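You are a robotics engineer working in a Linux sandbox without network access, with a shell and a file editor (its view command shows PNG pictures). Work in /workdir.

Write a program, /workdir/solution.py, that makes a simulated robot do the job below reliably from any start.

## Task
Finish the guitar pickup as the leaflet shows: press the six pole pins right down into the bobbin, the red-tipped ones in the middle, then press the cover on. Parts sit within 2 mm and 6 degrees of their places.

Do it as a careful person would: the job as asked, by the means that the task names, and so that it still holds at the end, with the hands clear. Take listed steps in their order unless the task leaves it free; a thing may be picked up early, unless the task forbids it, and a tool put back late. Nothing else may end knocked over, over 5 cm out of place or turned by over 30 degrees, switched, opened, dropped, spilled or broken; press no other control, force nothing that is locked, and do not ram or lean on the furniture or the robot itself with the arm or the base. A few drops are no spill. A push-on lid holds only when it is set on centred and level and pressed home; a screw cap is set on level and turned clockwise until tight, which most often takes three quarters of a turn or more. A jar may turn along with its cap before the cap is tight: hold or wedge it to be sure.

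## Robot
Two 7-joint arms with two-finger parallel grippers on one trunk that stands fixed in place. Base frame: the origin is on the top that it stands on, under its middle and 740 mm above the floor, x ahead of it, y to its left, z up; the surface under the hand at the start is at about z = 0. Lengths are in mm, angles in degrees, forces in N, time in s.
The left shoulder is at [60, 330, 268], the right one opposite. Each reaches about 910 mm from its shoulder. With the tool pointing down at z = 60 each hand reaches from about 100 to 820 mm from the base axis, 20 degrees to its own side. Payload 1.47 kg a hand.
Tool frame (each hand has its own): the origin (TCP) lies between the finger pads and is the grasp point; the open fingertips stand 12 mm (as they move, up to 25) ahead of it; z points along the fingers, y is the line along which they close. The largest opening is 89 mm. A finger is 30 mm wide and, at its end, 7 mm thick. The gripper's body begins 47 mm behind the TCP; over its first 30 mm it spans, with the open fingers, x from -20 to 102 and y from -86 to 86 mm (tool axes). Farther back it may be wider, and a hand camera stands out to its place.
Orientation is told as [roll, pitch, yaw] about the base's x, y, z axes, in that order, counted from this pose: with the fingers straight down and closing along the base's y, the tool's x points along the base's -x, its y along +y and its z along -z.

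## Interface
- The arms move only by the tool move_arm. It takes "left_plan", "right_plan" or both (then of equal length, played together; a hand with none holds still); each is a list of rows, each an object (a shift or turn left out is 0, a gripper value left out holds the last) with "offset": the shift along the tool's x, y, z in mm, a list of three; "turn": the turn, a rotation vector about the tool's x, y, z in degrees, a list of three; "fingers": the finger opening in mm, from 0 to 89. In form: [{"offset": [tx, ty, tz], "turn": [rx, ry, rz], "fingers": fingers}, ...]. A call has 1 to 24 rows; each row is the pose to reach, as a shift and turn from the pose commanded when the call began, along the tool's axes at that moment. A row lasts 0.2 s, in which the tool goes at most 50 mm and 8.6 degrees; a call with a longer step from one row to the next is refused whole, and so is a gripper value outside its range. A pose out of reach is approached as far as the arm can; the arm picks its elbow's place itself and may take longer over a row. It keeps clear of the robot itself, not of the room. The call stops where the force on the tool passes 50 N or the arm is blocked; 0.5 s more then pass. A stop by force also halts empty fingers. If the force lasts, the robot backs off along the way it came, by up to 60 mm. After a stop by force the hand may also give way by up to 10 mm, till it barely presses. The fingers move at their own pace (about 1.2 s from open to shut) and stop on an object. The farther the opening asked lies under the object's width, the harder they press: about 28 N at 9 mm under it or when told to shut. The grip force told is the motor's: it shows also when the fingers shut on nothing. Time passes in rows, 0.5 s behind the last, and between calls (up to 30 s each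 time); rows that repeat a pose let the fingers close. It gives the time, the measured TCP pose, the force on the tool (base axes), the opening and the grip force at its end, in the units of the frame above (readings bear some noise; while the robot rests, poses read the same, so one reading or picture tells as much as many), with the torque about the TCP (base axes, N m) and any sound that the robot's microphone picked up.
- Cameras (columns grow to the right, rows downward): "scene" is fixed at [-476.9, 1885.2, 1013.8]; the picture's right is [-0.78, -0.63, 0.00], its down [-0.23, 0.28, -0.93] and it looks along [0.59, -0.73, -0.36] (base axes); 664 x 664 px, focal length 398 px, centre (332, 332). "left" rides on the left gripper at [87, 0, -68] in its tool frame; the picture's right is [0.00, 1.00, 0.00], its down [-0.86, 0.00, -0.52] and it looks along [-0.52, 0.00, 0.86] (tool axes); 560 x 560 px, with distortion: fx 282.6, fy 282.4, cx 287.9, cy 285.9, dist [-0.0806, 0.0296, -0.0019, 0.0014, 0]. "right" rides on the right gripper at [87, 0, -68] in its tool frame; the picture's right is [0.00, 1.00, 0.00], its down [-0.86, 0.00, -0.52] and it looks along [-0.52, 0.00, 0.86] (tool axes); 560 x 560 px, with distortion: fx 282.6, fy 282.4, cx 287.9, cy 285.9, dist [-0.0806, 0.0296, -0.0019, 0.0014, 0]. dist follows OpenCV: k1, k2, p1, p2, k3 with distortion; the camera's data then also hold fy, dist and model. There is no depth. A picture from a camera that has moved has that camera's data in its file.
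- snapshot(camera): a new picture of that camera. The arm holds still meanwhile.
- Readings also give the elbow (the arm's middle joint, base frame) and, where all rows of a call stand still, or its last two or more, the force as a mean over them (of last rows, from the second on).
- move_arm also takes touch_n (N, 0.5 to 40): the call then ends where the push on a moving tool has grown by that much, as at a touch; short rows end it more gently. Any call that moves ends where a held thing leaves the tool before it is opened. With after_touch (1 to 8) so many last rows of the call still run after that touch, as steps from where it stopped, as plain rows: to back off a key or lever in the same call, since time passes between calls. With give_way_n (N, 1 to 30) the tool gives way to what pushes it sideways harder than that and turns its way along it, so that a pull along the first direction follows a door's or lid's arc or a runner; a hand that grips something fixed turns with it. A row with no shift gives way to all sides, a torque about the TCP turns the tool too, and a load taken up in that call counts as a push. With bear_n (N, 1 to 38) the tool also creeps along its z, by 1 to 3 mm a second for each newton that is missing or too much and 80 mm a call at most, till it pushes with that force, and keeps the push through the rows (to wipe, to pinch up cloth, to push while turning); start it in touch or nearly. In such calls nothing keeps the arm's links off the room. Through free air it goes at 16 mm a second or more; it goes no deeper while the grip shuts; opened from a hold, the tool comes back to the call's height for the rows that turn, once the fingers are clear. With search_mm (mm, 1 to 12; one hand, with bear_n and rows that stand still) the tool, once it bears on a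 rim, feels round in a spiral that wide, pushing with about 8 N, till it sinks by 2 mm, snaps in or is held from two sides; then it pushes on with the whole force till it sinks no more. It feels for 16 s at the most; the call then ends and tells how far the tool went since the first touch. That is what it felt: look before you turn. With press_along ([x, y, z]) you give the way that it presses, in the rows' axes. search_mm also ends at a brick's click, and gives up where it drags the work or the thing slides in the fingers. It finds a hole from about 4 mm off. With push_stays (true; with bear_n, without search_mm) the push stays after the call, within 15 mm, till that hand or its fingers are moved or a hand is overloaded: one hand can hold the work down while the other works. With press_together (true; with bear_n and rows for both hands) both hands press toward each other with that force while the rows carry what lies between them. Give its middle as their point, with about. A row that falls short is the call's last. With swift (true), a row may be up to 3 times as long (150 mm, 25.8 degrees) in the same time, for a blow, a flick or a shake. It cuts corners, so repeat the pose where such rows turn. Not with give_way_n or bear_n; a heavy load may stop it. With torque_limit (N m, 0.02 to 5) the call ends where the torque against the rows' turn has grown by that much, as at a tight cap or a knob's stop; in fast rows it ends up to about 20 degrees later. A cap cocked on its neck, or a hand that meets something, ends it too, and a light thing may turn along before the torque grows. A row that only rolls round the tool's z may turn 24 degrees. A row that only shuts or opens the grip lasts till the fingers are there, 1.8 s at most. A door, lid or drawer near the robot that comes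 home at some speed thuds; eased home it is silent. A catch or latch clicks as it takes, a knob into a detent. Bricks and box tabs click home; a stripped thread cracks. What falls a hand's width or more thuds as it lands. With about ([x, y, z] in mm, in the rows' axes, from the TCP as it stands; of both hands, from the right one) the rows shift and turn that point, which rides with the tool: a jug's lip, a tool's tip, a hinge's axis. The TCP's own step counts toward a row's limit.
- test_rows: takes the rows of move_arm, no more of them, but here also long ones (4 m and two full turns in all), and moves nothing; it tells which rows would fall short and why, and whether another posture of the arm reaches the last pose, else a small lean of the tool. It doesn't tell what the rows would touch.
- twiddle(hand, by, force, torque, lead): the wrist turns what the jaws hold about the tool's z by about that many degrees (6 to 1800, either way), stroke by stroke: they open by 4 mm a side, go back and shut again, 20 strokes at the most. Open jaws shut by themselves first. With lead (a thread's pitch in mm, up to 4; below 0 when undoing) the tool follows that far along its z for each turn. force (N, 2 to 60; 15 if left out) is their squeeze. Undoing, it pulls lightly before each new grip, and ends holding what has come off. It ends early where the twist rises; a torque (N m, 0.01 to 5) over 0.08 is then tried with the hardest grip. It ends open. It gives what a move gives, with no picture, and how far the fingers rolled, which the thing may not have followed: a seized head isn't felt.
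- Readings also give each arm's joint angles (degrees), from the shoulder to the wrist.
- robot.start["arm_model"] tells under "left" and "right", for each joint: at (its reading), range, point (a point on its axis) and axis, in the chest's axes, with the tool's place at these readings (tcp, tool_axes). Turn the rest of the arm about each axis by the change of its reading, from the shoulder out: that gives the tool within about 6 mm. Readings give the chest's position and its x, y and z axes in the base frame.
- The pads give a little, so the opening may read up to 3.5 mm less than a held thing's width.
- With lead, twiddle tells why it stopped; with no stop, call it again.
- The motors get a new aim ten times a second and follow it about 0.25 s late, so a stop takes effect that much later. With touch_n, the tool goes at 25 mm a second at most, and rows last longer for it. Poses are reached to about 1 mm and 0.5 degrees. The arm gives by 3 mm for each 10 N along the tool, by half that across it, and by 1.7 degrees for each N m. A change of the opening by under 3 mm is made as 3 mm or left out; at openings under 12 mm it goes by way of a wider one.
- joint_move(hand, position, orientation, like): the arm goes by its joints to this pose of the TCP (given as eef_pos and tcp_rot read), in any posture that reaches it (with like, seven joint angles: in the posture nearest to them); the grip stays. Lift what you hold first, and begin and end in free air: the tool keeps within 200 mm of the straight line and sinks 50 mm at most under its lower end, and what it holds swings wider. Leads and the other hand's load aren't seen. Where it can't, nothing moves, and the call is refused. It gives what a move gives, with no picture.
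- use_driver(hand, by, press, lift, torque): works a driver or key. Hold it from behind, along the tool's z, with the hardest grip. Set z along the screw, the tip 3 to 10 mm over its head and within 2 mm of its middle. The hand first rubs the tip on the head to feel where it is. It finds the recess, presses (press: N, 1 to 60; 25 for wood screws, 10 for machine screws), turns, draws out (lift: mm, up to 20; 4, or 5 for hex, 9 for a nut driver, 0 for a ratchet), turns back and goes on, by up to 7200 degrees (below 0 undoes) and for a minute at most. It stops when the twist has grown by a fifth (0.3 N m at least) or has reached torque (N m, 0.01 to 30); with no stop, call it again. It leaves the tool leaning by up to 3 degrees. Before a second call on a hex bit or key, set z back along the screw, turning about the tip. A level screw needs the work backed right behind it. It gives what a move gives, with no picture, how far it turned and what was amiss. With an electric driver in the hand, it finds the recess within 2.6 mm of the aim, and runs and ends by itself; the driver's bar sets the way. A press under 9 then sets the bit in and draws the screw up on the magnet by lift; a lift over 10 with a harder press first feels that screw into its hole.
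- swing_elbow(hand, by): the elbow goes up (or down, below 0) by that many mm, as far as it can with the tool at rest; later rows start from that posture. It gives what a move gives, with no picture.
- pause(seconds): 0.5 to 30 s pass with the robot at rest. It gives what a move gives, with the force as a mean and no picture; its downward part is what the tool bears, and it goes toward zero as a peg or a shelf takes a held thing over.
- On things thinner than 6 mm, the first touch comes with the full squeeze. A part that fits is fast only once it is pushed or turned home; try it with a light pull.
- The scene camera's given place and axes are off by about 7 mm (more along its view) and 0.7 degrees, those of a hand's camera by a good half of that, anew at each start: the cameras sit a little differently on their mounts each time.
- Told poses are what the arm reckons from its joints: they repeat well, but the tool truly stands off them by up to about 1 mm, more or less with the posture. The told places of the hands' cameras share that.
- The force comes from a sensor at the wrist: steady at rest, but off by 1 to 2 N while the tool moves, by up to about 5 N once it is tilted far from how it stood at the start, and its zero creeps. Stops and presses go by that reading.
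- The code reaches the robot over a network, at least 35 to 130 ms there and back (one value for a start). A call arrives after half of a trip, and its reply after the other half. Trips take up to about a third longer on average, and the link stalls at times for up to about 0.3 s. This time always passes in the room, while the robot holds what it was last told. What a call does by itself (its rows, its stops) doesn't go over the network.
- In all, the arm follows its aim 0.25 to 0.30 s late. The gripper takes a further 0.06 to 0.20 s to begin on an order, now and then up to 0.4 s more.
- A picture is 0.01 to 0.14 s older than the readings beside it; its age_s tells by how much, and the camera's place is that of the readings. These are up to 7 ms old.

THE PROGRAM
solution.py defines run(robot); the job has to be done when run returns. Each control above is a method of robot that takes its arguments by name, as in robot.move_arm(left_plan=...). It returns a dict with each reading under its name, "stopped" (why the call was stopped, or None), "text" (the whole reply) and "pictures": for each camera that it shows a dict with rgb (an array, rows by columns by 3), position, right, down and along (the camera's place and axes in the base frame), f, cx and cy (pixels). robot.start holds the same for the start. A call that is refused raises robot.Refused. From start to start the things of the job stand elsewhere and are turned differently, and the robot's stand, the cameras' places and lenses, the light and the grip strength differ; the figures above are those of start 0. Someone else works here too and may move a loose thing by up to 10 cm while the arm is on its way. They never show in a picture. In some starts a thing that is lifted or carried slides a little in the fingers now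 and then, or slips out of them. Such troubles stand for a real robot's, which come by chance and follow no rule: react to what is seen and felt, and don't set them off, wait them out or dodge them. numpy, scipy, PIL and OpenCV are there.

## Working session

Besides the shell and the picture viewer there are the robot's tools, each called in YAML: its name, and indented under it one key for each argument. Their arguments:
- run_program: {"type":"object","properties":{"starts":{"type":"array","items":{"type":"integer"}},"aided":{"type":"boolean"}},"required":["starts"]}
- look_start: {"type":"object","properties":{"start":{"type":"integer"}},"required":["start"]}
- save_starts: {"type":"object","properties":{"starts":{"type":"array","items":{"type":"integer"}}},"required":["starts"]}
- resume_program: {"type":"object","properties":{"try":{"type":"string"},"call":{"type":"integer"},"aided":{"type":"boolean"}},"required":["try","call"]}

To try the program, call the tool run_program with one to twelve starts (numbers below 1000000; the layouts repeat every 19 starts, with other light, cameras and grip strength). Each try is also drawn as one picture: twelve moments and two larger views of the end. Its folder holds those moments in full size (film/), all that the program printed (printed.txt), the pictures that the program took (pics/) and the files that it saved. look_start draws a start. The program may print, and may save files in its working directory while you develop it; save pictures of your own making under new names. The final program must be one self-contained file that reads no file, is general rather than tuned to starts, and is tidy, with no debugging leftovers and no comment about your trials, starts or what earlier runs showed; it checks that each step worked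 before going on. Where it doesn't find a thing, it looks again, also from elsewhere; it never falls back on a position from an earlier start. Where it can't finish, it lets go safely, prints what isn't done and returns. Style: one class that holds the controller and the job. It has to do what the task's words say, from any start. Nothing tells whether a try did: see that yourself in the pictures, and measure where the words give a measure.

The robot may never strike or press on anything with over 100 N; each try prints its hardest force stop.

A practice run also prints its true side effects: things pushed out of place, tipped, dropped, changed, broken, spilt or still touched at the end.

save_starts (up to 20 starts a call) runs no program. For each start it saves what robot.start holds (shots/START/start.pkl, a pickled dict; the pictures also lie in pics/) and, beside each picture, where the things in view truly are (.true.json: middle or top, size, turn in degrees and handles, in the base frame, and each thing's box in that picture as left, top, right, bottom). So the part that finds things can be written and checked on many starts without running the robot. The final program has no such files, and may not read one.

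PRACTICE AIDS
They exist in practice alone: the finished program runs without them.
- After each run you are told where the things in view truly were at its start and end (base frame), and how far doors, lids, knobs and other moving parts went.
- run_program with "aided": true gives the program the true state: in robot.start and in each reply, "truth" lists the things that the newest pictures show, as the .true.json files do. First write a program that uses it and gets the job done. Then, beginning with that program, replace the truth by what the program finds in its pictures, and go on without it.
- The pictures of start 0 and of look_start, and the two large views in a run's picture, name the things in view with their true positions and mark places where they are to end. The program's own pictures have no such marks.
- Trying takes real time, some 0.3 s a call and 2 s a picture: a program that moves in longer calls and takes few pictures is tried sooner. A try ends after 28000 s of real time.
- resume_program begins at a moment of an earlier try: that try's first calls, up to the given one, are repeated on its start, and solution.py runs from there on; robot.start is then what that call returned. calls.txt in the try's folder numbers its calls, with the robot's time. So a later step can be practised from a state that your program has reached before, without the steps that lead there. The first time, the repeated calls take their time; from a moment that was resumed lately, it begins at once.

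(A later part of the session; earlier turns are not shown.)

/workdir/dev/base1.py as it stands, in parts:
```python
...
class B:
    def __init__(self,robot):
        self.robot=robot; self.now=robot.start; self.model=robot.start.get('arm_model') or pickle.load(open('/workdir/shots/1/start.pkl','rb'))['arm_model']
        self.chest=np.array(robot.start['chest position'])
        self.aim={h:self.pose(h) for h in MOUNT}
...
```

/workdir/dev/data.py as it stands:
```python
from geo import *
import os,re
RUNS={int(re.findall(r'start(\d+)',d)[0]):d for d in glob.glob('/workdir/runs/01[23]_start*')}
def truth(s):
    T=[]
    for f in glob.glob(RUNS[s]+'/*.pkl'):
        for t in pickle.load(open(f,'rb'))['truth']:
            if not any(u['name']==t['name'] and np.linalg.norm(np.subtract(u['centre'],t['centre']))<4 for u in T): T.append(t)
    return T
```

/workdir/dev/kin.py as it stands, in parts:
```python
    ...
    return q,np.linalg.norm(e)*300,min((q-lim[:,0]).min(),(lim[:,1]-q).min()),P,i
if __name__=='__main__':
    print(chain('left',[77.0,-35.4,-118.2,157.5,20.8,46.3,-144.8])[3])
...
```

View /workdir/pics/t1.png

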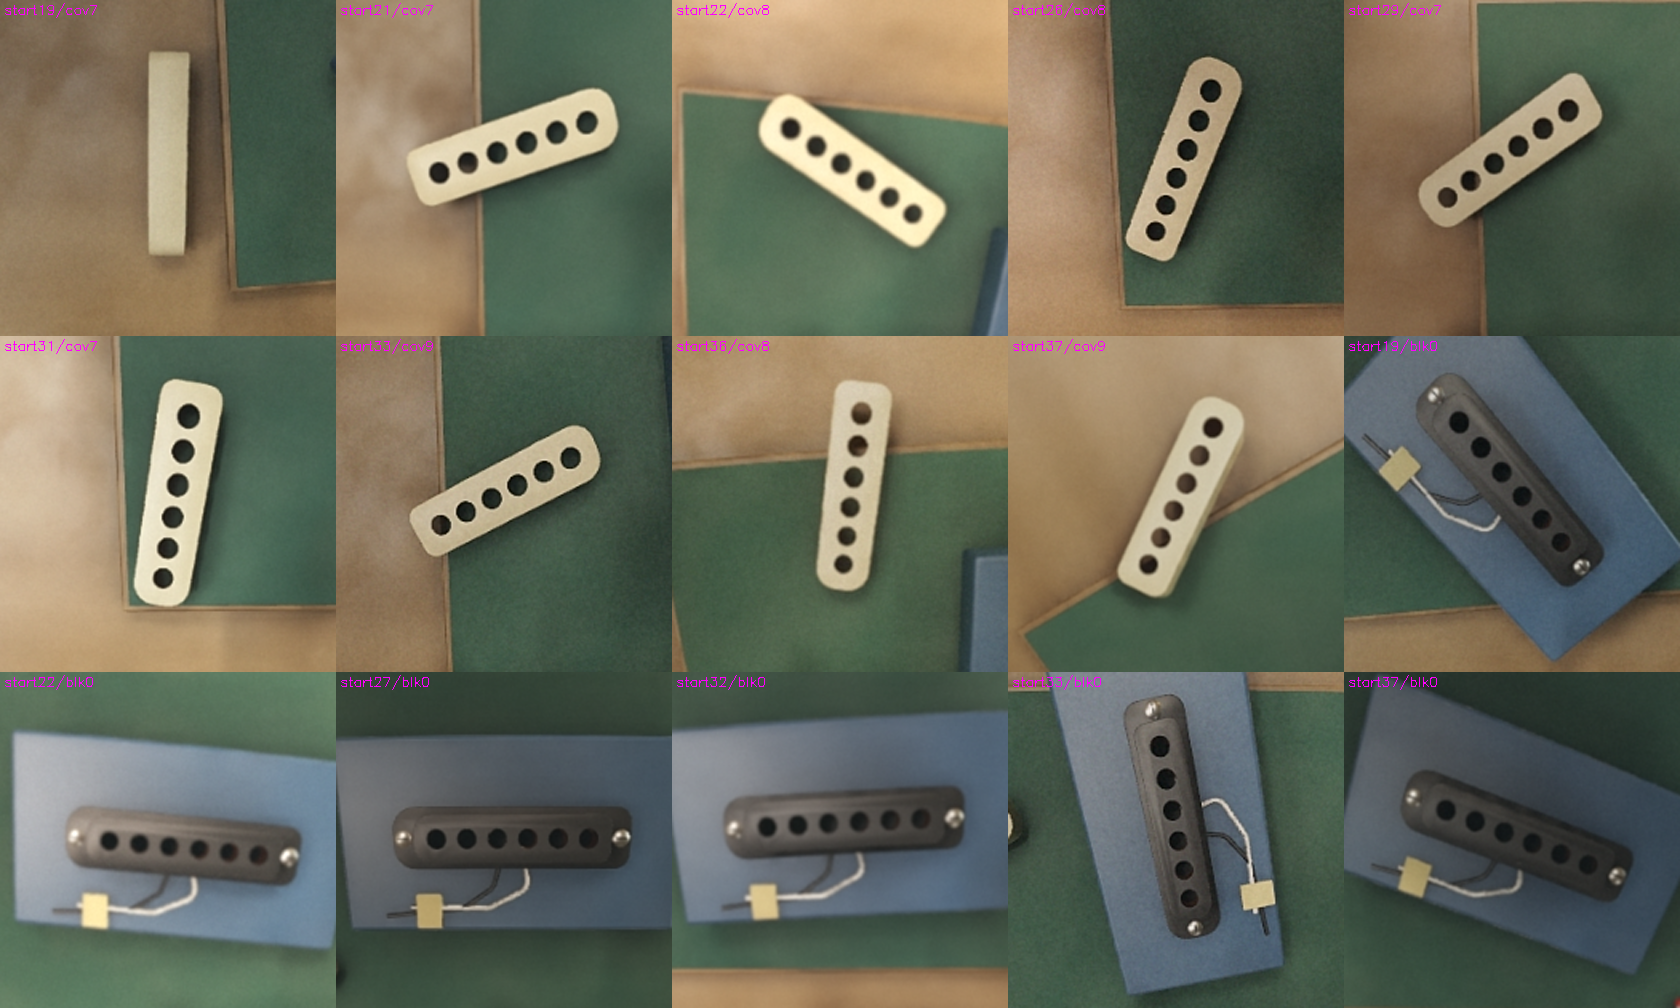

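```bash
mkdir -p /workdir/src; cd /workdir/src; cat > a_head.py <<'EOF'
"""Finish a guitar pickup: press six pole pins into the bobbin, then press the cover on.

Lengths are in mm, angles in degrees and forces in N, all in the robot's base frame.
A step that doesn't work raises RuntimeError; the job then looks at the scene anew.
"""
from itertools import product
from types import SimpleNamespace as Thing

import cv2
import numpy as np
from scipy.optimize import least_squares
from scipy.spatial.transform import Rotation

UP = np.array([0.0, 0.0, 1.0])
DOWN = np.diag([-1.0, 1.0, -1.0])           # tool axes with the fingers straight down
MOUNT = np.array([86.6, 0.0, -68.0])        # hand camera, in the tool frame
FINGER_ROW = 310                            # the fingers hide the picture from this row on
TIP = 24.3                                  # fingertips ahead of the TCP, jaws nearly shut

BOARD = np.array([380.0, 170.0, 10.0])      # length, width and height of the parts
BLOCK = np.array([130.0, 70.0, 22.0])
BOBBIN = np.array([84.0, 22.0, 15.0])
HOLDER = np.array([70.0, 64.0, 8.0])
COVER = np.array([72.0, 20.0, 14.0])
PIN_WIDTH = 6.0
PIN_LENGTH = {"plain": 17.0, "red": 19.0}
HOLDER_DEPTH = 5.0                          # of the holes that the pins stand in
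HOLES = 10.4 * (np.arange(6) - 2.5)         # along the bobbin and the cover
ORDER = [(2, "red"), (3, "red"), (1, "plain"), (4, "plain"), (0, "plain"), (5, "plain")]
GREEN = np.array([-0.27, -0.06])            # tints (red over green, blue over both) in white light
STEEL = np.array([0.03, -0.06])


class PickupJob:
    """Controller of both arms and the job itself."""

EOF
cat > b_geo.py <<'EOF'
    # ------------------------------------------------------------------ geometry

    @staticmethod
    def turn(vector):
        return cv2.Rodrigues(np.radians(np.asarray(vector, float)))[0]

    @staticmethod
    def angles(rot):
        return Rotation.from_matrix(rot).as_rotvec(degrees=True)

    @staticmethod
    def heading(vector):
        return np.degrees(np.arctan2(vector[1], vector[0]))

    def attitude(self, yaw, tilt=0.0):
        """Tool axes; a positive tilt raises the camera's side of the hand."""
        return self.turn(UP * yaw) @ DOWN @ self.turn([0, tilt, 0])

    def box(self, place, top, yaw, size, **more):
        """An upright box, given by the middle of its top face."""
        return Thing(top=np.array([place[0], place[1], top]), yaw=yaw, axes=self.turn(UP * yaw),
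                     size=np.array(size, float), **more)

    @staticmethod
    def outside(box, points, flat=False):
        """Distance of points from a box (flat: from its outline), below zero inside it."""
        beyond = np.abs((points - box.top) @ box.axes + UP * box.size[2] / 2) - box.size / 2
        beyond = beyond[..., :2] if flat else beyond
        return np.linalg.norm(np.maximum(beyond, 0), axis=-1) + np.minimum(beyond.max(-1), 0)

EOF
cat > c_see.py <<'EOF'
    # ------------------------------------------------------------------ pictures

    def develop(self, hand, picture):
        """A picture as log brightness and two tints, with its camera's data."""
        red, green, blue = np.log(picture["rgb"].astype(np.float32) + 4).transpose(2, 0, 1)
        left, _, right = np.linalg.svd(np.array([picture[k] for k in ("right", "down", "along")]).T)
        return Thing(hand=hand, position=np.array(picture["position"]), axes=left @ right,
                     image=np.dstack([(red + green + blue) / 3, red - green, blue - (red + green) / 2]),
                     focal=np.array([picture["f"], picture["fy"]]), dist=picture["dist"],
                     centre=np.array([picture["cx"], picture["cy"]]))

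    def camera(self, view):
        """Place and axes of a view's camera, corrected for how it sits on its mount."""
        mount = self.mounts[view.hand]
        return view.position + view.axes @ mount[:3], view.axes @ self.turn(mount[3:])

    def project(self, view, points):
        position, axes = self.camera(view)
        ray = (points - position) @ axes
        x, y = np.moveaxis(np.clip(ray[..., :2] / np.maximum(ray[..., 2:], 1), -1.5, 1.5), -1, 0)
        k1, k2, p1, p2 = view.dist[:4]
        r2 = x * x + y * y
        gain = 1 + k1 * r2 + k2 * r2 * r2 + 2 * p1 * y + 2 * p2 * x
        return np.stack([x * gain + p2 * r2, y * gain + p1 * r2], -1) * view.focal + view.centre

    def sample(self, view, points):
        """Brightness, redness, blueness and visibility at a 2-D array of points in space."""
        pixels = self.project(view, points).astype(np.float32)
        values = cv2.remap(view.image, pixels, None, cv2.INTER_LINEAR, borderMode=cv2.BORDER_REPLICATE)
        seen = ((pixels > 1) & (pixels < [view.image.shape[1] - 2, FINGER_ROW])).all(-1)
        cast = self.casts[view.hand]
        return Thing(light=values[..., 0], red=values[..., 1] - cast[0], blue=values[..., 2] - cast[1],
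                     seen=seen, points=points)

    def plan(self, view, centre, axes, size, step):
        """The picture redrawn to scale on the plane through centre along the first two axes."""
        u, v = np.meshgrid(*(np.arange(-round(s / 2 / step), round(s / 2 / step) + 1) * step for s in size))
        return self.sample(view, centre + u[..., None] * axes[:, 0] + v[..., None] * axes[:, 1])

    @staticmethod
    def morph(mask, operation, pixels):
        disc = cv2.getStructuringElement(cv2.MORPH_ELLIPSE, (pixels, pixels))
        return cv2.morphologyEx(mask.astype(np.uint8), operation, disc).astype(bool)

    @staticmethod
    def patches(mask, least):
        """The connected parts of a mask with at least so many pixels, the largest first."""
        _, labels, stats, _ = cv2.connectedComponentsWithStats(mask.astype(np.uint8), connectivity=4)
        areas = stats[1:, cv2.CC_STAT_AREA]
        return [labels == i + 1 for i in np.argsort(-areas) if areas[i] >= least]

    def enclose(self, points, height):
        """The smallest box round some level points, with its first axis along the longer side."""
        place, (length, width), yaw = cv2.minAreaRect(points[:, :2].astype(np.float32))
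        if length < width:
            length, width, yaw = width, length, yaw + 90
        return self.box(place, points[0, 2], yaw, [length, width, height])

    def fit_edges(self, view, box, tint, inset=0.0):
        """Move a box until its top edges lie where tint(sample) falls most steeply; None if they don't."""
        for reach in (7.0, 2.5):
            half = box.size[:2] / 2 - inset
            spots, normals = [], []
            for axis, sign in product((0, 1), (-1, 1)):
                normal, side = sign * np.eye(3)[axis], np.eye(3)[1 - axis]
                for along in np.linspace(-0.8, 0.8, 14) * half[1 - axis]:
                    spots.append(box.axes @ (normal * half[axis] + side * along))
                    normals.append(box.axes @ normal)
            spots, normals = np.array(spots), np.array(normals)
            steps = np.arange(-reach - 3, reach + 3.1, 0.25)
            strip = self.sample(view, box.top + spots[:, None] + normals[:, None] * steps[:, None])
            fall = -np.gradient(cv2.GaussianBlur(tint(strip), (13, 1), 2), axis=1)
            peak = np.where(np.abs(steps) <= reach, fall, -np.inf).argmax(1)
            weight = np.maximum(fall, 0) * (np.abs(steps - steps[peak, None]) <= 2)
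            good = strip.seen.all(1) & (weight.sum(1) > 0.06)
            if good.reshape(4, -1).sum(1).min() < 4:
                return None
            found = (weight @ steps)[good] / weight[good].sum(1)
            model = np.c_[normals[:, :2], np.radians(np.cross(spots, normals)[:, 2]), np.ones(len(spots))][good]
            fit = least_squares(lambda x: model @ x - found, np.zeros(4), loss="cauchy", f_scale=reach / 8)
            box = self.box(box.top[:2] + fit.x[:2], box.top[2], box.yaw + fit.x[2], box.size)
        box.spread, box.growth = np.median(np.abs(fit.fun)), fit.x[3]
        return box if box.spread < 0.8 else None

    def find_holes(self, view, top, axes, reach):
        """The best row of six dark holes near top on a plane: its score and the holes' places."""
        step = 0.25
        sheet = self.plan(view, top, axes, (64 + 2 * reach, 12 + 2 * reach), step)
        light = np.exp(sheet.light)
        u, v = np.meshgrid(np.arange(-124, 125) * step, np.arange(-20, 21) * step)
        row = np.clip(np.hypot(np.abs(u[..., None] - HOLES).min(-1), v) - 2.8, 0, 1).astype(np.float32)
        _, score, _, corner = cv2.minMaxLoc(cv2.matchTemplate(light, row, cv2.TM_CCOEFF_NORMED))
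        single = cv2.matchTemplate(light, row[:, :41], cv2.TM_CCOEFF_NORMED)
        holes = []
        for along in HOLES:
            left, above = (max(0, round(c) - 8) for c in (corner[0] + (along - HOLES[0]) / step, corner[1]))
            window = single[above:above + 17, left:left + 17]
            weight = np.maximum(window - window.max() + 0.05, 0)
            places = sheet.points[above + 20:, left + 20:][:window.shape[0], :window.shape[1]]
            holes.append(np.tensordot(weight, places, 2) / weight.sum())
        return score * sheet.seen.all(), np.array(holes)

EOF
cat > /workdir/dev/harness.py <<'EOF'
import sys,glob,pickle,re,numpy as np,cv2,time
np.set_printoptions(precision=2,suppress=True,linewidth=200)
src=''.join(open(f).read() for f in sorted(glob.glob('/workdir/src/[a-y]_*.py')))
exec(compile(src,'sol','exec'))
from data import RUNS,truth
def job():
    j=PickupJob.__new__(PickupJob); j.mounts={h:np.zeros(6) for h in('left','right')}; j.casts={h:np.zeros(2,np.float32) for h in('left','right')}; return j
def load(j,f): d=pickle.load(open(f,'rb')); v=j.develop(d.get('hand','left'),d['pic']); v.rgb=d['pic']['rgb']; v.truth=d['truth']; return v
def tile(ims,cols,name='t1'):
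    h=max(i.shape[0] for i in ims); w=max(i.shape[1] for i in ims)
    ims=[np.pad(i if i.ndim==3 else np.dstack([i]*3),((0,h-i.shape[0]+2),(0,w-i.shape[1]+2),(0,0))) for i in ims]
    while len(ims)%cols: ims.append(ims[0]*0)
    cv2.imwrite(f'/workdir/pics/{name}.png',np.vstack([np.hstack(ims[i:i+cols]) for i in range(0,len(ims),cols)]).clip(0,255).astype(np.uint8)[:,:,::-1])
def rgb(j,v,pts): return cv2.remap(v.rgb,j.project(v,pts).astype(np.float32),None,cv2.INTER_LINEAR)
EOF
cd /workdir/dev; cat > c2.py <<'EOF'
from harness import *
from scipy.optimize import least_squares
out={}
for s in sorted(RUNS):
    j=job(); t=[t for t in truth(s) if 'bobbin' in t['name']][0]
    vs=[load(j,f) for f in sorted(glob.glob(RUNS[s]+'/blk*.pkl'))+sorted(glob.glob(RUNS[s]+'/cal*.pkl'))]
    x=np.r_[np.zeros(6),t['centre'][:2],47,t['yaw']]
    for reach in (9,3):
        obs=[];sc=[]
        for v in vs:
            a,h=j.find_holes(v,x[6:9],j.turn(UP*x[9]),reach); obs.append(j.project(v,h)); sc.append(a)
        def f(x):
            j.mounts['left']=x[:6]; H=x[6:9]+np.outer(HOLES,j.turn(UP*x[9])[:,0])
            return np.concatenate([(j.project(v,H)-o).ravel()/0.3 for v,o in zip(vs,obs)]+[x[:3]/3,x[3:6]/0.3])
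        r=least_squares(f,x); x=r.x; f(x)
    b=j.fit_edges(vs[0],j.box(t['centre'],x[8]-15,t['yaw'],BLOCK),lambda p:p.blue)
    out[s]=x
    print(s,x[:6],'z %.1f'%x[8],'res %.2f'%(r.fun[:-6].std()*.3),np.array(sc),'tr',x[6:8]-t['centre'][:2],'| rect',b and (b.top[:2]-x[6:8],'%.2f %.2f %.2f'%(b.yaw-x[9],b.spread,b.growth)))
pickle.dump(out,open('cal.pkl','wb'))
EOF
python3 c2.py
```

```text
19 [ 2.2   3.72 -1.03 -0.22 -0.07 -0.41] z 47.5 res 0.08 [0.91 0.84 0.83 0.77] tr [0.29 0.1 ] | rect (array([-0.11,  0.05]), '-0.31 0.15 -0.27')
20 [0.49 2.64 2.5  0.01 0.13 0.34] z 48.1 res 0.11 [0.9  0.82 0.9  0.88] tr [-0.99 -0.49] | rect (array([-0.09, -0.35]), '-0.22 0.11 -0.22')
21 [-1.56  1.01  4.48 -0.11  0.04  0.19] z 47.2 res 0.11 [0.9  0.86 0.76 0.78] tr [ 1.26 -0.77] | rect (array([-0.24, -0.03]), '0.07 0.16 0.02')
22 [-3.5  -4.97 -4.14  0.1  -0.02 -0.21] z 47.6 res 0.12 [0.86 0.82 0.86 0.85] tr [0.3  0.52] | rect (array([-0.22, -0.29]), '-0.38 0.10 0.05')
23 [-0.27  1.14 -1.68 -0.08 -0.13  0.08] z 47.4 res 0.14 [0.9  0.85 0.85 0.79] tr [-1.01 -0.73] | rect (array([-0.23, -0.21]), '-0.25 0.11 -0.16')
24 [ 3.73  0.24 -4.12 -0.13 -0.2   0.13] z 48.1 res 0.14 [0.92 0.85 0.86 0.87] tr [-1.13  0.71] | rect (array([-0.07, -0.4 ]), '-0.15 0.08 -0.10')
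25 [ 1.82  0.11  2.66 -0.09 -0.23  0.56] z 47.2 res 0.17 [0.89 0.79 0.9  0.85] tr [-0.71  0.99] | rect (array([ 0.03, -0.36]), '-0.14 0.11 -0.24')
26 [-0.35 -0.12 -5.98 -0.12 -0.08  0.77] z 47.3 res 0.11 [0.91 0.9  0.91 0.93] tr [0.02 0.92] | rect (array([-0.06, -0.46]), '-0.22 0.12 -0.18')
27 [-2.77 -1.95 -1.29  0.28  0.5   0.17] z 48.2 res 0.17 [0.88 0.81 0.85 0.77] tr [0.74 0.68] | rect (array([0.03, 0.06]), '0.04 0.11 -0.21')
28 [ 0.09 -3.22  2.16  0.2   0.48  0.09] z 47.2 res 0.15 [0.9  0.87 0.78 0.  ] tr [-0.26 -0.5 ] | rect (array([-0.01,  0.05]), '0.01 0.15 -0.22')
29 [ 5.05  1.01 -4.78 -0.3  -0.6   0.27] z 47.3 res 0.24 [0.91 0.89 0.82 0.87] tr [0.88 0.99] | rect (array([ 0.08, -0.44]), '0.09 0.14 0.11')
30 [ 2.92  0.21  3.   -0.03 -0.02  0.55] z 48.1 res 0.11 [0.89 0.79 0.84 0.73] tr [ 0.37 -1.12] | rect (array([-0.06, -0.29]), '-0.16 0.12 -0.15')
31 [-0.62 -2.75  6.12  0.23  0.31 -0.27] z 47.7 res 0.25 [0.88 0.76 0.82 0.68] tr [1.83 0.76] | rect (array([-0.25, -0.19]), '-0.15 0.10 -0.34')
32 [ 0.31  2.04 -0.48 -0.05  0.07  0.09] z 48.5 res 0.09 [0.84 0.67 0.84] tr [-0.18 -0.85] | rect (array([ 0.  , -0.22]), '-0.14 0.10 -0.16')
33 [ 0.68  3.44 -7.27 -0.09  0.24  0.04] z 48.1 res 0.10 [0.91 0.87 0.78 0.77] tr [-0.5   0.16] | rect (array([ 0.23, -0.15]), '0.15 0.20 -0.26')
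34 [ 0.94 -1.47 -2.52 -0.13 -0.2   0.61] z 48.2 res 0.15 [0.91 0.85 0.84 0.8 ] tr [-0.41  0.74] | rect (array([-0.02, -0.48]), '-0.22 0.11 -0.09')
35 [ 3.93 -1.63  7.41 -0.04 -0.39 -0.12] z 48.7 res 0.24 [0.9  0.8  0.86 0.82] tr [0.   0.82] | rect (array([-0.31, -0.37]), '-0.22 0.13 -0.27')
36 [-1.67  1.71 -8.15 -0.17 -0.35 -0.42] z 48.1 res 0.14 [0.9  0.85 0.87 0.87] tr [-1.44 -0.94] | rect (array([-0.32, -0.2 ]), '-0.24 0.14 -0.12')
37 [-1.68 -1.91 -2.99  0.02  0.5   0.07] z 48.4 res 0.19 [0.89 0.79 0.87 0.9 ] tr [ 1.05 -0.5 ] | rect (array([-0.  ,  0.21]), '-0.00 0.12 -0.16')
```

```bash
cd /workdir/dev; cat > c3.py <<'EOF'
from harness import *
cal=pickle.load(open('cal.pkl','rb')); ims=[]
for s in (22,26,27,33,36,37):
    j=job(); j.mounts['left']=cal[s][:6]; v=load(j,RUNS[s]+'/o1.pkl')
    y=[t for t in truth(s) if 'pickup board' in t['name']][0]['centre'][1]+130
    sh=j.plan(v,np.array([255,y,13.]),np.eye(3),(260,200),0.5)
    n=0.56*sh.red+0.83*sh.blue
    ims+=[rgb(j,v,sh.points),(n+0.32)*600, (sh.red+0.4)*350]
tile([cv2.resize(i,None,fx=.7,fy=.7,interpolation=cv2.INTER_AREA) for i in ims],6)
EOF
python3 c3.py
```

```text
(no output)
```

View /workdir/pics/t1.png

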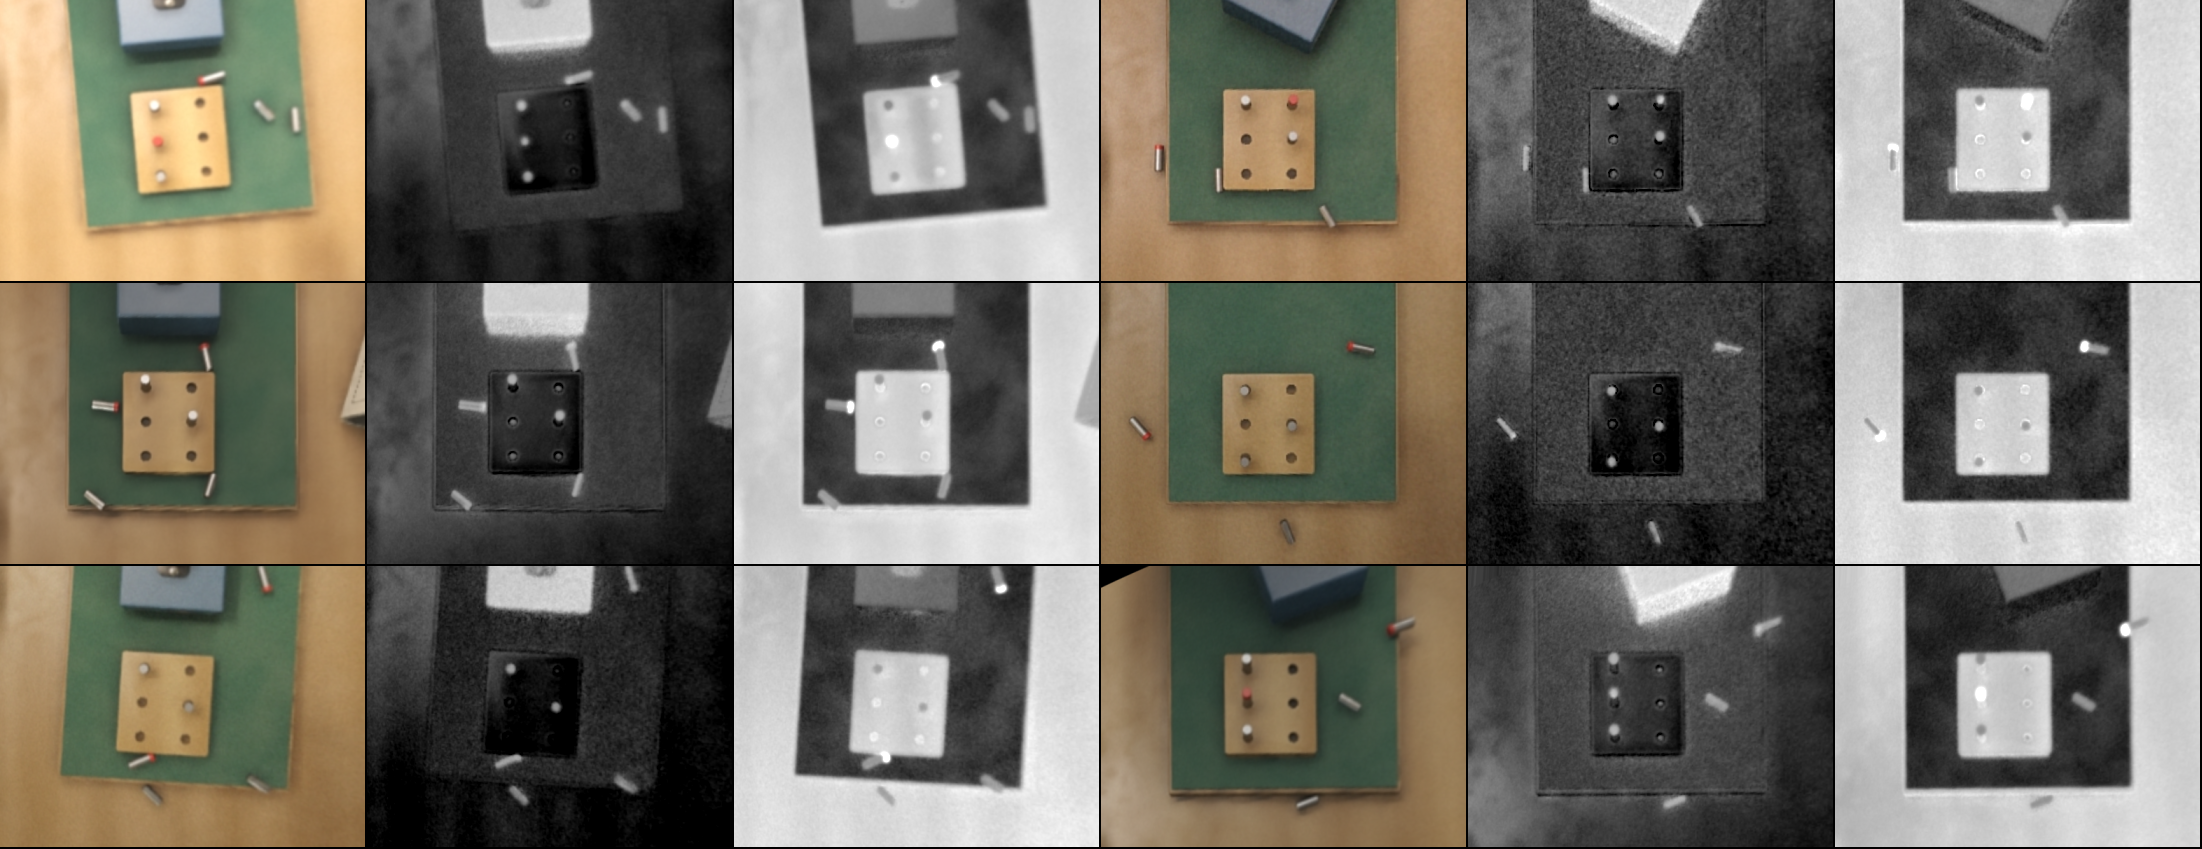

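```bash
cd /workdir/src; cat > d_find.py <<'EOF'
    # ------------------------------------------------------------------ finding things

    @staticmethod
    def steeliness(sheet):
        """A tint that is the same on the green mat and on wood, but higher on steel and red."""
        return 0.56 * sheet.red + 0.83 * sheet.blue

    def creaminess(self, sheet):
        return sheet.light + 3 * self.steeliness(sheet)

    @staticmethod
    def stand_out(values, allowed, blur, pixels):
        """How far each allowed pixel rises over surroundings that are so many pixels wide."""
        values = cv2.GaussianBlur(values, (0, 0), blur)
        disc = cv2.getStructuringElement(cv2.MORPH_ELLIPSE, (pixels, pixels))
        floor = cv2.dilate(cv2.erode(np.where(allowed, values, np.float32(9)), disc), disc)
        return np.where(allowed, values - floor, 0)

    def table_plan(self, view, height, step):
        """What a view shows of the level plane at that height."""
        position, _ = self.camera(view)
        span = min(2.0 * (position[2] - height), 800)
        return self.plan(view, np.array([*position[:2], height]), np.eye(3), (span, span), step)

    def on_leaflet(self, view, points):
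        """Whether the leaflet stands between the camera and these points."""
        if self.leaflet is None:
            return np.zeros(points.shape[:-1], bool)
        eye, ends = ((p - self.leaflet.top) @ self.leaflet.axes for p in (self.camera(view)[0], points))
        share = (eye[2] - 6) / np.maximum(eye[2] - ends[..., 2], 1e-6)
        hits = eye + (ends - eye) * share[..., None]
        return (share < 1) & (np.abs(hits[..., 0]) < self.leaflet.size[0] / 2)

    def find_board(self, view):
        sheet = self.table_plan(view, BOARD[2], 1.0)
        green = self.morph(sheet.seen & (sheet.red < -0.13) & (sheet.blue < 0.07), cv2.MORPH_OPEN, 9)
        parts = self.patches(green, 1500)
        if not parts:
            return None
        green = np.any(parts, axis=0)
        self.casts[view.hand] += 0.7 * (np.median([sheet.red[green], sheet.blue[green]], axis=1) - GREEN)
        rough = self.enclose(sheet.points[green], BOARD[2])
        if np.abs(rough.size - BOARD).max() > 25:
            return None
        rough = self.box(rough.top, BOARD[2], rough.yaw % 180, BOARD)
        return self.fit_edges(view, rough, lambda strip: -strip.red, inset=2.0)

    def blue_parts(self, view, sheet, step):
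        blue = cv2.GaussianBlur(sheet.blue - 0.4 * sheet.red, (0, 0), 1.2 / step) > 0.135
        blue &= sheet.seen & ~self.on_leaflet(view, sheet.points)
        return self.patches(self.morph(blue, cv2.MORPH_OPEN, 5), 150 / step ** 2)

    def find_block(self, view):
        """The blue block under the bobbin, to a few mm."""
        sheet = self.table_plan(view, BOARD[2] + BLOCK[2], 1.0)
        found = [self.enclose(sheet.points[part], BLOCK[2]) for part in self.blue_parts(view, sheet, 1.0)]
        found = [box for box in found if (np.abs(box.size - BLOCK - [6, 6, 0]) < 16).all()]
        if not found:
            return None
        best = min(found, key=lambda box: self.outside(self.board, box.top, flat=True))
        return self.box(best.top, best.top[2], best.yaw, BLOCK)

    def find_leaflet(self, view):
        """The leaflet as a slab that leans back from its foot, with its third axis out of its face."""
        sheet = self.table_plan(view, 0.0, 2.0)
        pale = sheet.seen & (self.steeliness(sheet) > -0.1) & (sheet.red < 0.12)
        pale &= (self.outside(self.block, sheet.points, flat=True) > 15) & (sheet.points[..., 0] > self.board.top[0])
        parts = self.patches(self.morph(self.morph(pale, cv2.MORPH_CLOSE, 3), cv2.MORPH_OPEN, 13), 1000)
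        if not parts:
            return None
        part = pale & self.morph(parts[0], cv2.MORPH_DILATE, 13)
        hull = cv2.convexHull(sheet.points[part][:, :2].astype(np.float32), clockwise=False)
        corners = cv2.approxPolyDP(hull, 5, True)[:, 0].astype(float)
        sides = np.roll(corners, -1, axis=0) - corners
        foot = sides[:, 1].argmin()
        axes = self.turn(UP * self.heading(sides[foot])) @ self.turn([59, 0, 0])
        middle = np.array([*corners[foot] + sides[foot] / 2, 0]) + 160 * axes[:, 1]
        return Thing(top=middle, axes=axes, size=np.array([np.linalg.norm(sides[foot]) + 30, 340, 150]))

    def find_cover(self, view):
        """The outline of the cream cover, to a few mm."""
        sheet = self.table_plan(view, BOARD[2] + COVER[2] / 2, 1.0)
        allowed = sheet.seen & ~self.on_leaflet(view, sheet.points)
        cream = (self.stand_out(self.creaminess(sheet), allowed, 0.8, 33) > 0.25) & (np.abs(sheet.red - 0.03) < 0.14)
        cream &= sheet.blue < 0
        parts = self.patches(self.morph(cream, cv2.MORPH_OPEN, 3), 500)
        found = [self.enclose(sheet.points[part], COVER[2]) for part in parts]
        found = [box for box in found if 60 < box.size[0] < 88 and 10 < box.size[1] < 32]
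        return min(found, key=lambda box: abs(box.size[0] - COVER[0]), default=None)

    def find_pins(self, view):
        """All loose pins that a view shows, as boxes with their kind and how they lie."""
        step = 0.5
        sheet = self.table_plan(view, BOARD[2] + PIN_WIDTH / 2, step)
        blue = np.zeros(sheet.seen.shape, np.uint8)
        parts = self.blue_parts(view, sheet, step)
        if parts:
            cv2.fillConvexPoly(blue, cv2.convexHull(cv2.findNonZero(np.any(parts, axis=0).astype(np.uint8))), 1)
        around = sheet.seen & ~self.morph(blue, cv2.MORPH_DILATE, 5) & ~self.on_leaflet(view, sheet.points)
        on_block = self.lift_to(view, sheet.points, self.block.top[2] + PIN_WIDTH / 2)
        upon = sheet.seen & (blue > 0) & (self.outside(self.block, on_block, flat=True) < 0)
        upon &= self.outside(self.bobbin(), on_block, flat=True) > 1.5
        pins = []
        for tint, allowed in ((self.steeliness(sheet), around), (-sheet.blue, upon)):
            rise = self.stand_out(tint, allowed, 0.7 / step, 25)
            for part in self.patches(self.morph(rise > 0.075, cv2.MORPH_OPEN, 5), 50):
                core = self.morph(part, cv2.MORPH_DILATE, 5) & (rise > 0.55 * np.percentile(rise[part], 70))
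                pins.append(self.read_pin(view, sheet, self.patches(core, 1)[0]))
        return [pin for pin in pins if pin]

    def lift_to(self, view, points, height):
        """Slide points along their lines of sight to another height."""
        eye = self.camera(view)[0]
        return eye + (points - eye) * (eye[2] - height) / (eye[2] - points[..., 2:])

    def read_pin(self, view, sheet, part):
        """The pin that a patch of a plan shows, or None where it isn't one."""
        points, capped = sheet.points[part], sheet.red[part] > 0.5
        kind = "red" if capped.sum() > 12 else "plain"
        middle = points.mean(0)
        along, across = np.linalg.svd(points - middle, full_matrices=False)[2][:2]
        ends = np.percentile((points - middle) @ along, [1, 99])
        length, width = np.ptp(ends) + 0.5, np.std((points - middle) @ across) * 12 ** 0.5
        steel = np.median([sheet.red[part & (sheet.red < 0.5)], sheet.blue[part & (sheet.red < 0.5)]], axis=1) \
            if capped.mean() < 0.5 else STEEL
        if np.abs(steel - STEEL).max() > 0.16 or not 2.8 < width < 9 or length > 26:
            return None
        if length < 11:
            top = self.lift_to(view, middle, self.holder.top[2] - HOLDER_DEPTH + PIN_LENGTH[kind])
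            if self.outside(self.holder, top, flat=True) > -5:
                if not self.camera(view)[0][:2].tolist() or np.linalg.norm((self.camera(view)[0] - top)[:2]) > 30:
                    return None
                top = self.lift_to(view, middle, self.floor(top) + PIN_LENGTH[kind])
            return self.box(top, top[2], self.holder.yaw, [PIN_WIDTH, PIN_WIDTH, PIN_LENGTH[kind]],
                            kind=kind, standing=True)
        if kind == "red" and (points[capped].mean(0) - middle) @ along < 0:
            along, ends = -along, -ends
        middle = middle + along * ends.mean()
        floors = {self.floor(self.lift_to(view, middle, box.top[2] + PIN_WIDTH / 2)) for box in self.stands()}
        middle = self.lift_to(view, middle, max(floors) + PIN_WIDTH / 2)
        return self.box(middle, max(floors) + PIN_WIDTH, self.heading(along),
                        [PIN_LENGTH[kind], PIN_WIDTH, PIN_WIDTH], kind=kind, standing=False, seen=(length, width))

    def bobbin(self):
        return self.box(self.block.top, self.block.top[2] + BOBBIN[2], self.block.yaw, BOBBIN)

    def stands(self):
        """The things that others may rest on."""
        return [self.board, self.holder, self.block, self.bobbin()]

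    def floor(self, place):
        """The height of what a thing at this place rests on."""
        return max((box.top[2] for box in self.stands() if self.outside(box, place, flat=True) < 1), default=0.0)

EOF
cd /workdir/dev; cat > c4.py <<'EOF'
from harness import *
import harness
cal=pickle.load(open('cal.pkl','rb')); ims=[]
wrap=lambda a,m=180:(a+m/2)%m-m/2
def world(s):
    j=job(); j.leaflet=None; j.mounts['left']=cal[s][:6].copy(); j.mounts['left'][2]+=cal[s][8]-47
    T=truth(s); g=lambda n:[t for t in T if n in t['name']]
    v=load(j,RUNS[s]+'/o0.pkl')
    b=g('pickup board')[0]; j.board=j.find_board(v); r=j.board and (j.board.top[:2]-b['centre'][:2],round(wrap(j.board.yaw-b['yaw']),1))
    if j.board is None: j.board=j.box(b['centre'],10,b['yaw']%180,BOARD)
    j.block=j.find_block(v); t=g('bobbin')[0]; r2=j.block and (j.block.top[:2]-t['centre'][:2],round(wrap(j.block.yaw-t['yaw']),1))
    j.block=j.fit_edges(load(j,glob.glob(RUNS[s]+'/blk*')[0]),j.block,lambda p:p.blue)
    harness.FINGER_ROW=420; j.leaflet=j.find_leaflet(v); harness.FINGER_ROW=310
    t=g('leaflet')[0]; y=np.radians(t['yaw']); foot=np.array(t['centre'][:2])-96.5*np.array([-np.sin(y),np.cos(y)])
    r3=j.leaflet and (((np.r_[foot,0]-j.leaflet.top)@j.leaflet.axes).round(),round(wrap(j.heading(j.leaflet.axes[:,0])-t['yaw']),1),round(j.leaflet.size[0]))
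    c=j.find_cover(v); t=g('cover')[0]; r4=c and (c.top[:2]-t['centre'][:2],round(wrap(c.yaw-t['yaw']),1),c.size[:2].round())
    h=j.box(j.board.top+j.board.axes@[130,10,0],18,j.board.yaw,HOLDER); j.holder=j.fit_edges(load(j,RUNS[s]+'/o1.pkl'),h,lambda p:p.red)
    r5=j.holder and ((j.holder.top-j.board.top)@j.board.axes)[:2]
    j.holder=j.holder or h
    return j,T,(r,r2,r3,r4,r5)
if __name__=='__main__':
  for s in sorted(RUNS):
    j,T,r=world(s); print(s,re.sub(r'array|np.float64|[()]','',str(r)))
EOF
python3 c4.py
```

```text
19 [ 1.12, -0.96], 0.3, [ 1.32, -0.13], 0.2, [  -5., -164.,    6.], -0.2, 441, [ 0.29, -1.6 ], 1.0, [70., 14.], [130.28,   9.59]Traceback (most recent call last):
  File "/workdir/dev/c4.py", line 23, in <module>
    j,T,r=world(s); print(s,re.sub(r'array|np.float64|[()]','',str(r)))
          ~~~~~^^^
  File "/workdir/dev/c4.py", line 12, in world
    j.block=j.fit_edges(load(j,glob.glob(RUNS[s]+'/blk*')[0]),j.block,lambda p:p.blue)
            ~~~~~~~~~~~^^^^^^^^^^^^^^^^^^^^^^^^^^^^^^^^^^^^^^^^^^^^^^^^^^^^^^^^^^^^^^^
  File "sol", line 128, in fit_edges
AttributeError: 'NoneType' object has no attribute 'size'
```

```bash
cd /workdir/dev; cat > c5.py <<'EOF'
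from harness import *
cal=pickle.load(open('cal.pkl','rb')); ims=[]
for s in sorted(RUNS):
    j=job(); j.leaflet=None; j.mounts['left']=cal[s][:6].copy()
    v=load(j,RUNS[s]+'/o0.pkl'); j.board=j.find_board(v)
    t=[t for t in truth(s) if 'bobbin' in t['name']][0]
    sh=j.plan(v,np.array([*t['centre'][:2],32.]),j.turn(UP*t['yaw']),(170,110),1)
    m=cv2.GaussianBlur(sh.blue-0.4*sh.red,(0,0),1.2)
    print(s,j.casts['left'],np.percentile(m[25:38,25:145],[2,50]),np.percentile(m[75:85,25:145],[30,50]),np.percentile(m[:12],[50,98]))
    ims+=[m*500+60]
tile(ims,7)
EOF
python3 c5.py
```

```text
19 [-0.01  0.01] [0.23 0.34] [0.22 0.26] [0.05 0.09]
20 [-0.01  0.02] [0.1  0.21] [0.16 0.26] [0.07 0.11]
21 [-0. -0.] [0.24 0.34] [0.17 0.22] [0.04 0.08]
22 [ 0.03 -0.04] [0.14 0.27] [0.17 0.22] [0.04 0.07]
23 [-0.04  0.03] [0.26 0.35] [0.28 0.34] [0.08 0.1 ]
24 [-0.03  0.06] [0.22 0.33] [0.26 0.31] [0.09 0.11]
25 [0.   0.01] [0.1 0.2] [0.12 0.17] [0.07 0.09]
26 [ 0.04 -0.03] [0.15 0.21] [0.2  0.28] [0.03 0.09]
27 [ 0.02 -0.03] [0.07 0.12] [0.06 0.11] [0.05 0.08]
28 [0.02 0.  ] [0.18 0.29] [0.13 0.19] [0.05 0.09]
29 [ 0.03 -0.03] [0.2 0.3] [0.14 0.18] [0.01 0.05]
30 [0.01 0.01] [0.19 0.3 ] [0.22 0.28] [0.06 0.08]
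31 [-0.01  0.02] [0.09 0.19] [0.13 0.17] [0.08 0.1 ]
32 [ 0.01 -0.01] [0.07 0.1 ] [0.08 0.16] [0.04 0.07]
33 [ 0.   -0.01] [0.15 0.2 ] [0.18 0.23] [0.04 0.09]
34 [-0.01  0.05] [0.21 0.32] [0.26 0.3 ] [0.09 0.11]
35 [ 0.02 -0.02] [0.13 0.26] [0.18 0.24] [0.05 0.08]
36 [ 0.02 -0.06] [0.19 0.29] [0.23 0.29] [0.02 0.05]
37 [-0. -0.] [0.09 0.13] [0.09 0.16] [0.09 0.13]
```

View /workdir/pics/t1.png

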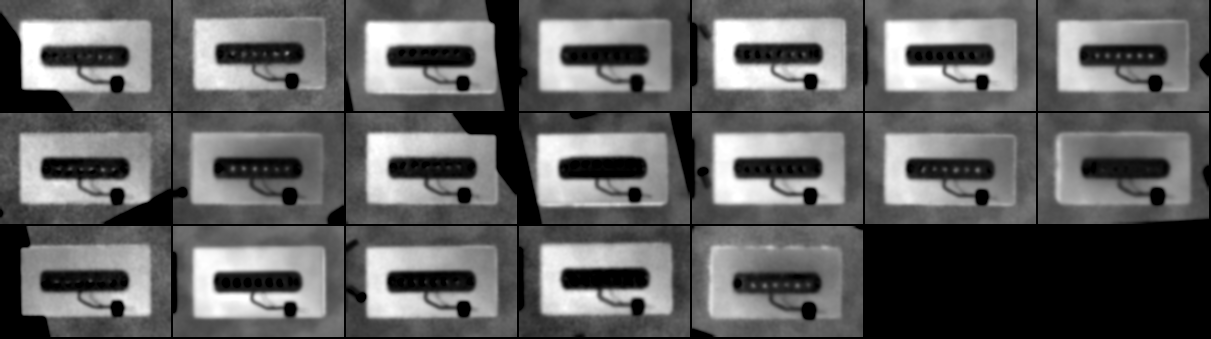

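```bash
cd /workdir/src; python3 - <<'EOF'
s=open('d_find.py').read()
a=s.index('    def blue_parts'); b=s.index('    def find_leaflet')
s=s[:a]+'''    def broad_parts(self, view, sheet, step):
        """Where a plan shows something as broad and as blue or grey as the block."""
        blue = cv2.GaussianBlur(self.steeliness(sheet), (0, 0), 1.2 / step) > -0.1
        blue &= sheet.seen & (sheet.red < 0.08) & ~self.on_leaflet(view, sheet.points)
        return self.patches(self.morph(blue, cv2.MORPH_OPEN, int(12 / step) | 1), 1200 / step ** 2)

    def find_block(self, view):
        """The blue block under the bobbin, to a few mm."""
        sheet = self.table_plan(view, BOARD[2] + BLOCK[2], 1.0)
        found = [self.enclose(sheet.points[part], BLOCK[2]) for part in self.broad_parts(view, sheet, 1.0)]
        found = [box for box in found if (np.abs(box.size - BLOCK - [6, 6, 0]) < 16).all()]
        if not found:
            return None
        best = min(found, key=lambda box: self.outside(self.board, box.top, flat=True))
        return self.box(best.top, best.top[2], best.yaw, BLOCK)

'''+s[b:]
s=s.replace("self.blue_parts","self.broad_parts")
open('d_find.py','w').write(s)
EOF
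cd ../dev; sed -i 's/lambda p:p.blue/j.steeliness/' c4.py c2.py; python3 c4.py; python3 c2.py | cut -d'|' -f2 | sed 's/array//' | paste - - 
```

```text
19 [ 1.12, -0.96], 0.3, [ 0.53, -0.46], 0.2, [  -5., -164.,    6.], -0.2, 441, [ 0.29, -1.6 ], 1.0, [70., 14.], [130.28,   9.59]
20 [-1.4 , -1.08], -0.5, [-1.16, -0.8 ], -0.5, [  -2., -163.,    4.], -0.2, 452, [-0.  , -2.91], 3.8, [75., 25.], [130.51,   9.57]
21 [ 0.7 , -1.27], -0.0, [ 1.43, -2.08], -0.0, [  -1., -163.,    5.], 0.1, 454, [ 0.83, -5.44], -6.3, [81., 27.], [130.12,   9.36]
22 [ 0.01, -1.88], -0.1, [ 0.26, -0.37], -0.2, [  -9., -163.,    5.], 0.4, 447, [ 80.47, 244.6 ], 18.3, [72., 32.], [131.11,  11.13]
23 [-1.22, -1.96], -0.1, [-0.78, -1.77], 0.0, [   8., -160.,   -0.], -1.2, 432, [-2.04, -1.89], 0.5, [74., 22.], [130.42,   9.54]
24 [-0.01, -0.47], -0.4, [-0.16, -0.68], 0.0, [  -4., -162.,    4.], -0.2, 456, [-2.07, -1.11], -0.8, [74., 23.], [130.72,  11.92]
25 [0.75, 0.18], -0.1, [0.55, 0.02], 0.0, [ -78., -163.,    6.], -0.3, 295, [ 1.26, -1.85], -0.3, [75., 23.], [130.84,  11.  ]
26 [-0.17,  0.33], -0.1, [0.06, 0.32], -0.4, [ -22., -163.,    5.], 0.3, 392, [ 1.  , -0.74], -0.5, [76., 27.], [130.54,  10.17]
27 [0.19, 2.08], 0.2, [0.63, 2.63], 0.0, [   0., -163.,    5.], -0.4, 450, [ 0.53, -0.03], -0.5, [76., 25.], [129.54,   9.2 ]
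28 [-1.08,  0.44], 0.1, [-0.29, -0.23], 0.4, [ -23., -162.,    4.], -0.3, 406, [-0.66, -1.08], 0.4, [72., 25.], [129.82,   9.52]
29 [ 1.24, -0.27], -1.0, [ 2.98, -1.05], -0.3, [  -2., -163.,    5.], -1.2, 456, [ 25.48, 307.15], -40.8, [72., 23.], [131.74,  13.09]
30 [ 0.37, -0.54], -0.2, [0.54, 0.66], -0.4, [-106., -164.,    7.], 0.2, 240, [-1.13, -2.84], 0.3, [75., 24.], [130.29,   9.27]
31 [1.07, 0.44], 0.6, [1.2, 0.7], 0.0, [  20., -164.,    6.], 0.6, 416, [4.12, 0.53], 2.7, [74., 26.], [130.42,   8.15]
32 [ 0.33, -0.45], 0.1, [0.2, 1.7], -0.4, [-177., -159.,   -2.], 3.1, 95, [ 1.52, -3.46], -0.0, [76., 23.], [130.53,   9.08]
33 [ 0.01, -0.95], -0.1, [ 0.53, -0.63], -0.5, [-136., -164.,    6.], -0.5, 176, None, [130.59,  10.43]
34 [ 1.19, -0.78], -0.3, [ 1.55, -1.07], 0.0, [ -14., -163.,    5.], -0.0, 433, [-15.22, 288.62], 79.0, [70., 21.], [130.59,  11.13]
35 [ 0.8 , -1.05], -0.6, [0.78, 0.2 ], 0.0, [ -92., -163.,    5.], 0.1, 272, [ 0.26, -2.49], 0.8, [75., 25.], [131.29,  11.65]
36 [-2.34, -1.94], -0.4, [-1.77, -2.13], -0.5, [ -93., -162.,    3.], -0.0, 266, [-2.61, -1.66], -0.3, [75., 24.], [130.33,   9.29]
37 [2.19, 1.79], -0.3, [2.  , 3.43], 0.2, [  54., -163.,    6.], -0.3, 286, [0.12, 4.84], -9.6, [69., 30.], [129.77,   9.75]
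 rect (([0.09, 0.09]), '-0.16 0.13 -0.27')	 rect (([-0.04, -0.19]), '-0.25 0.11 -0.36')
 rect (([0.02, 0.08]), '0.09 0.22 -0.24')	 rect (([-0.16, -0.19]), '-0.39 0.10 -0.09')
 rect (([-0.17, -0.13]), '-0.13 0.11 -0.34')	 rect (([-0.04, -0.22]), '-0.13 0.12 -0.27')
 rect (([ 0.05, -0.22]), '-0.17 0.11 -0.34')	 rect (([-0.02, -0.27]), '-0.16 0.11 -0.29')
 rect (([0.03, 0.18]), '-0.08 0.09 -0.30')	 rect (([0.01, 0.13]), '0.04 0.14 -0.26')
 rect (([ 0.07, -0.32]), '0.07 0.14 -0.06')	 rect (([-0.04, -0.12]), '-0.16 0.11 -0.28')
 rect (([-0.19, -0.01]), '-0.13 0.16 -0.44')	 rect (([ 0.01, -0.03]), '-0.22 0.12 -0.23')
 rect (([ 0.11, -0.05]), '0.08 0.17 -0.37')	 rect (([ 0.  , -0.31]), '-0.18 0.08 -0.28')
 rect (([-0.25, -0.28]), '-0.26 0.13 -0.40')	 rect (([-0.27, -0.05]), '-0.22 0.16 -0.25')
 rect (([0.03, 0.28]), '0.01 0.10 -0.26')	
```

```bash
cd /workdir/dev; cat > c5.py <<'EOF'
from c4 import *
ims=[]
for s in (19,22,24,29,33,34,36,37):
    j,T,r=world(s); v=load(j,RUNS[s]+'/o0.pkl')
    sh=j.plan(v,np.array([250,j.board.top[1]-20,17.]),j.turn(UP*90),(520,260),1)
    top=j.stand_out(j.creaminess(sh),sh.seen,0.8,33)
    ims+=[top*300,(sh.red+0.3)*400,(np.hypot(sh.red-0.055,(sh.blue+0.18)*0.6))*800]
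tile(ims,3)
EOF
python3 c5.py; python3 -c "
import cv2; a=cv2.imread('/workdir/pics/t1.png'); cv2.imwrite('/workdir/pics/t1.png',cv2.resize(a,None,fx=.7,fy=.7,interpolation=cv2.INTER_AREA))"
```

```text
(no output)
```

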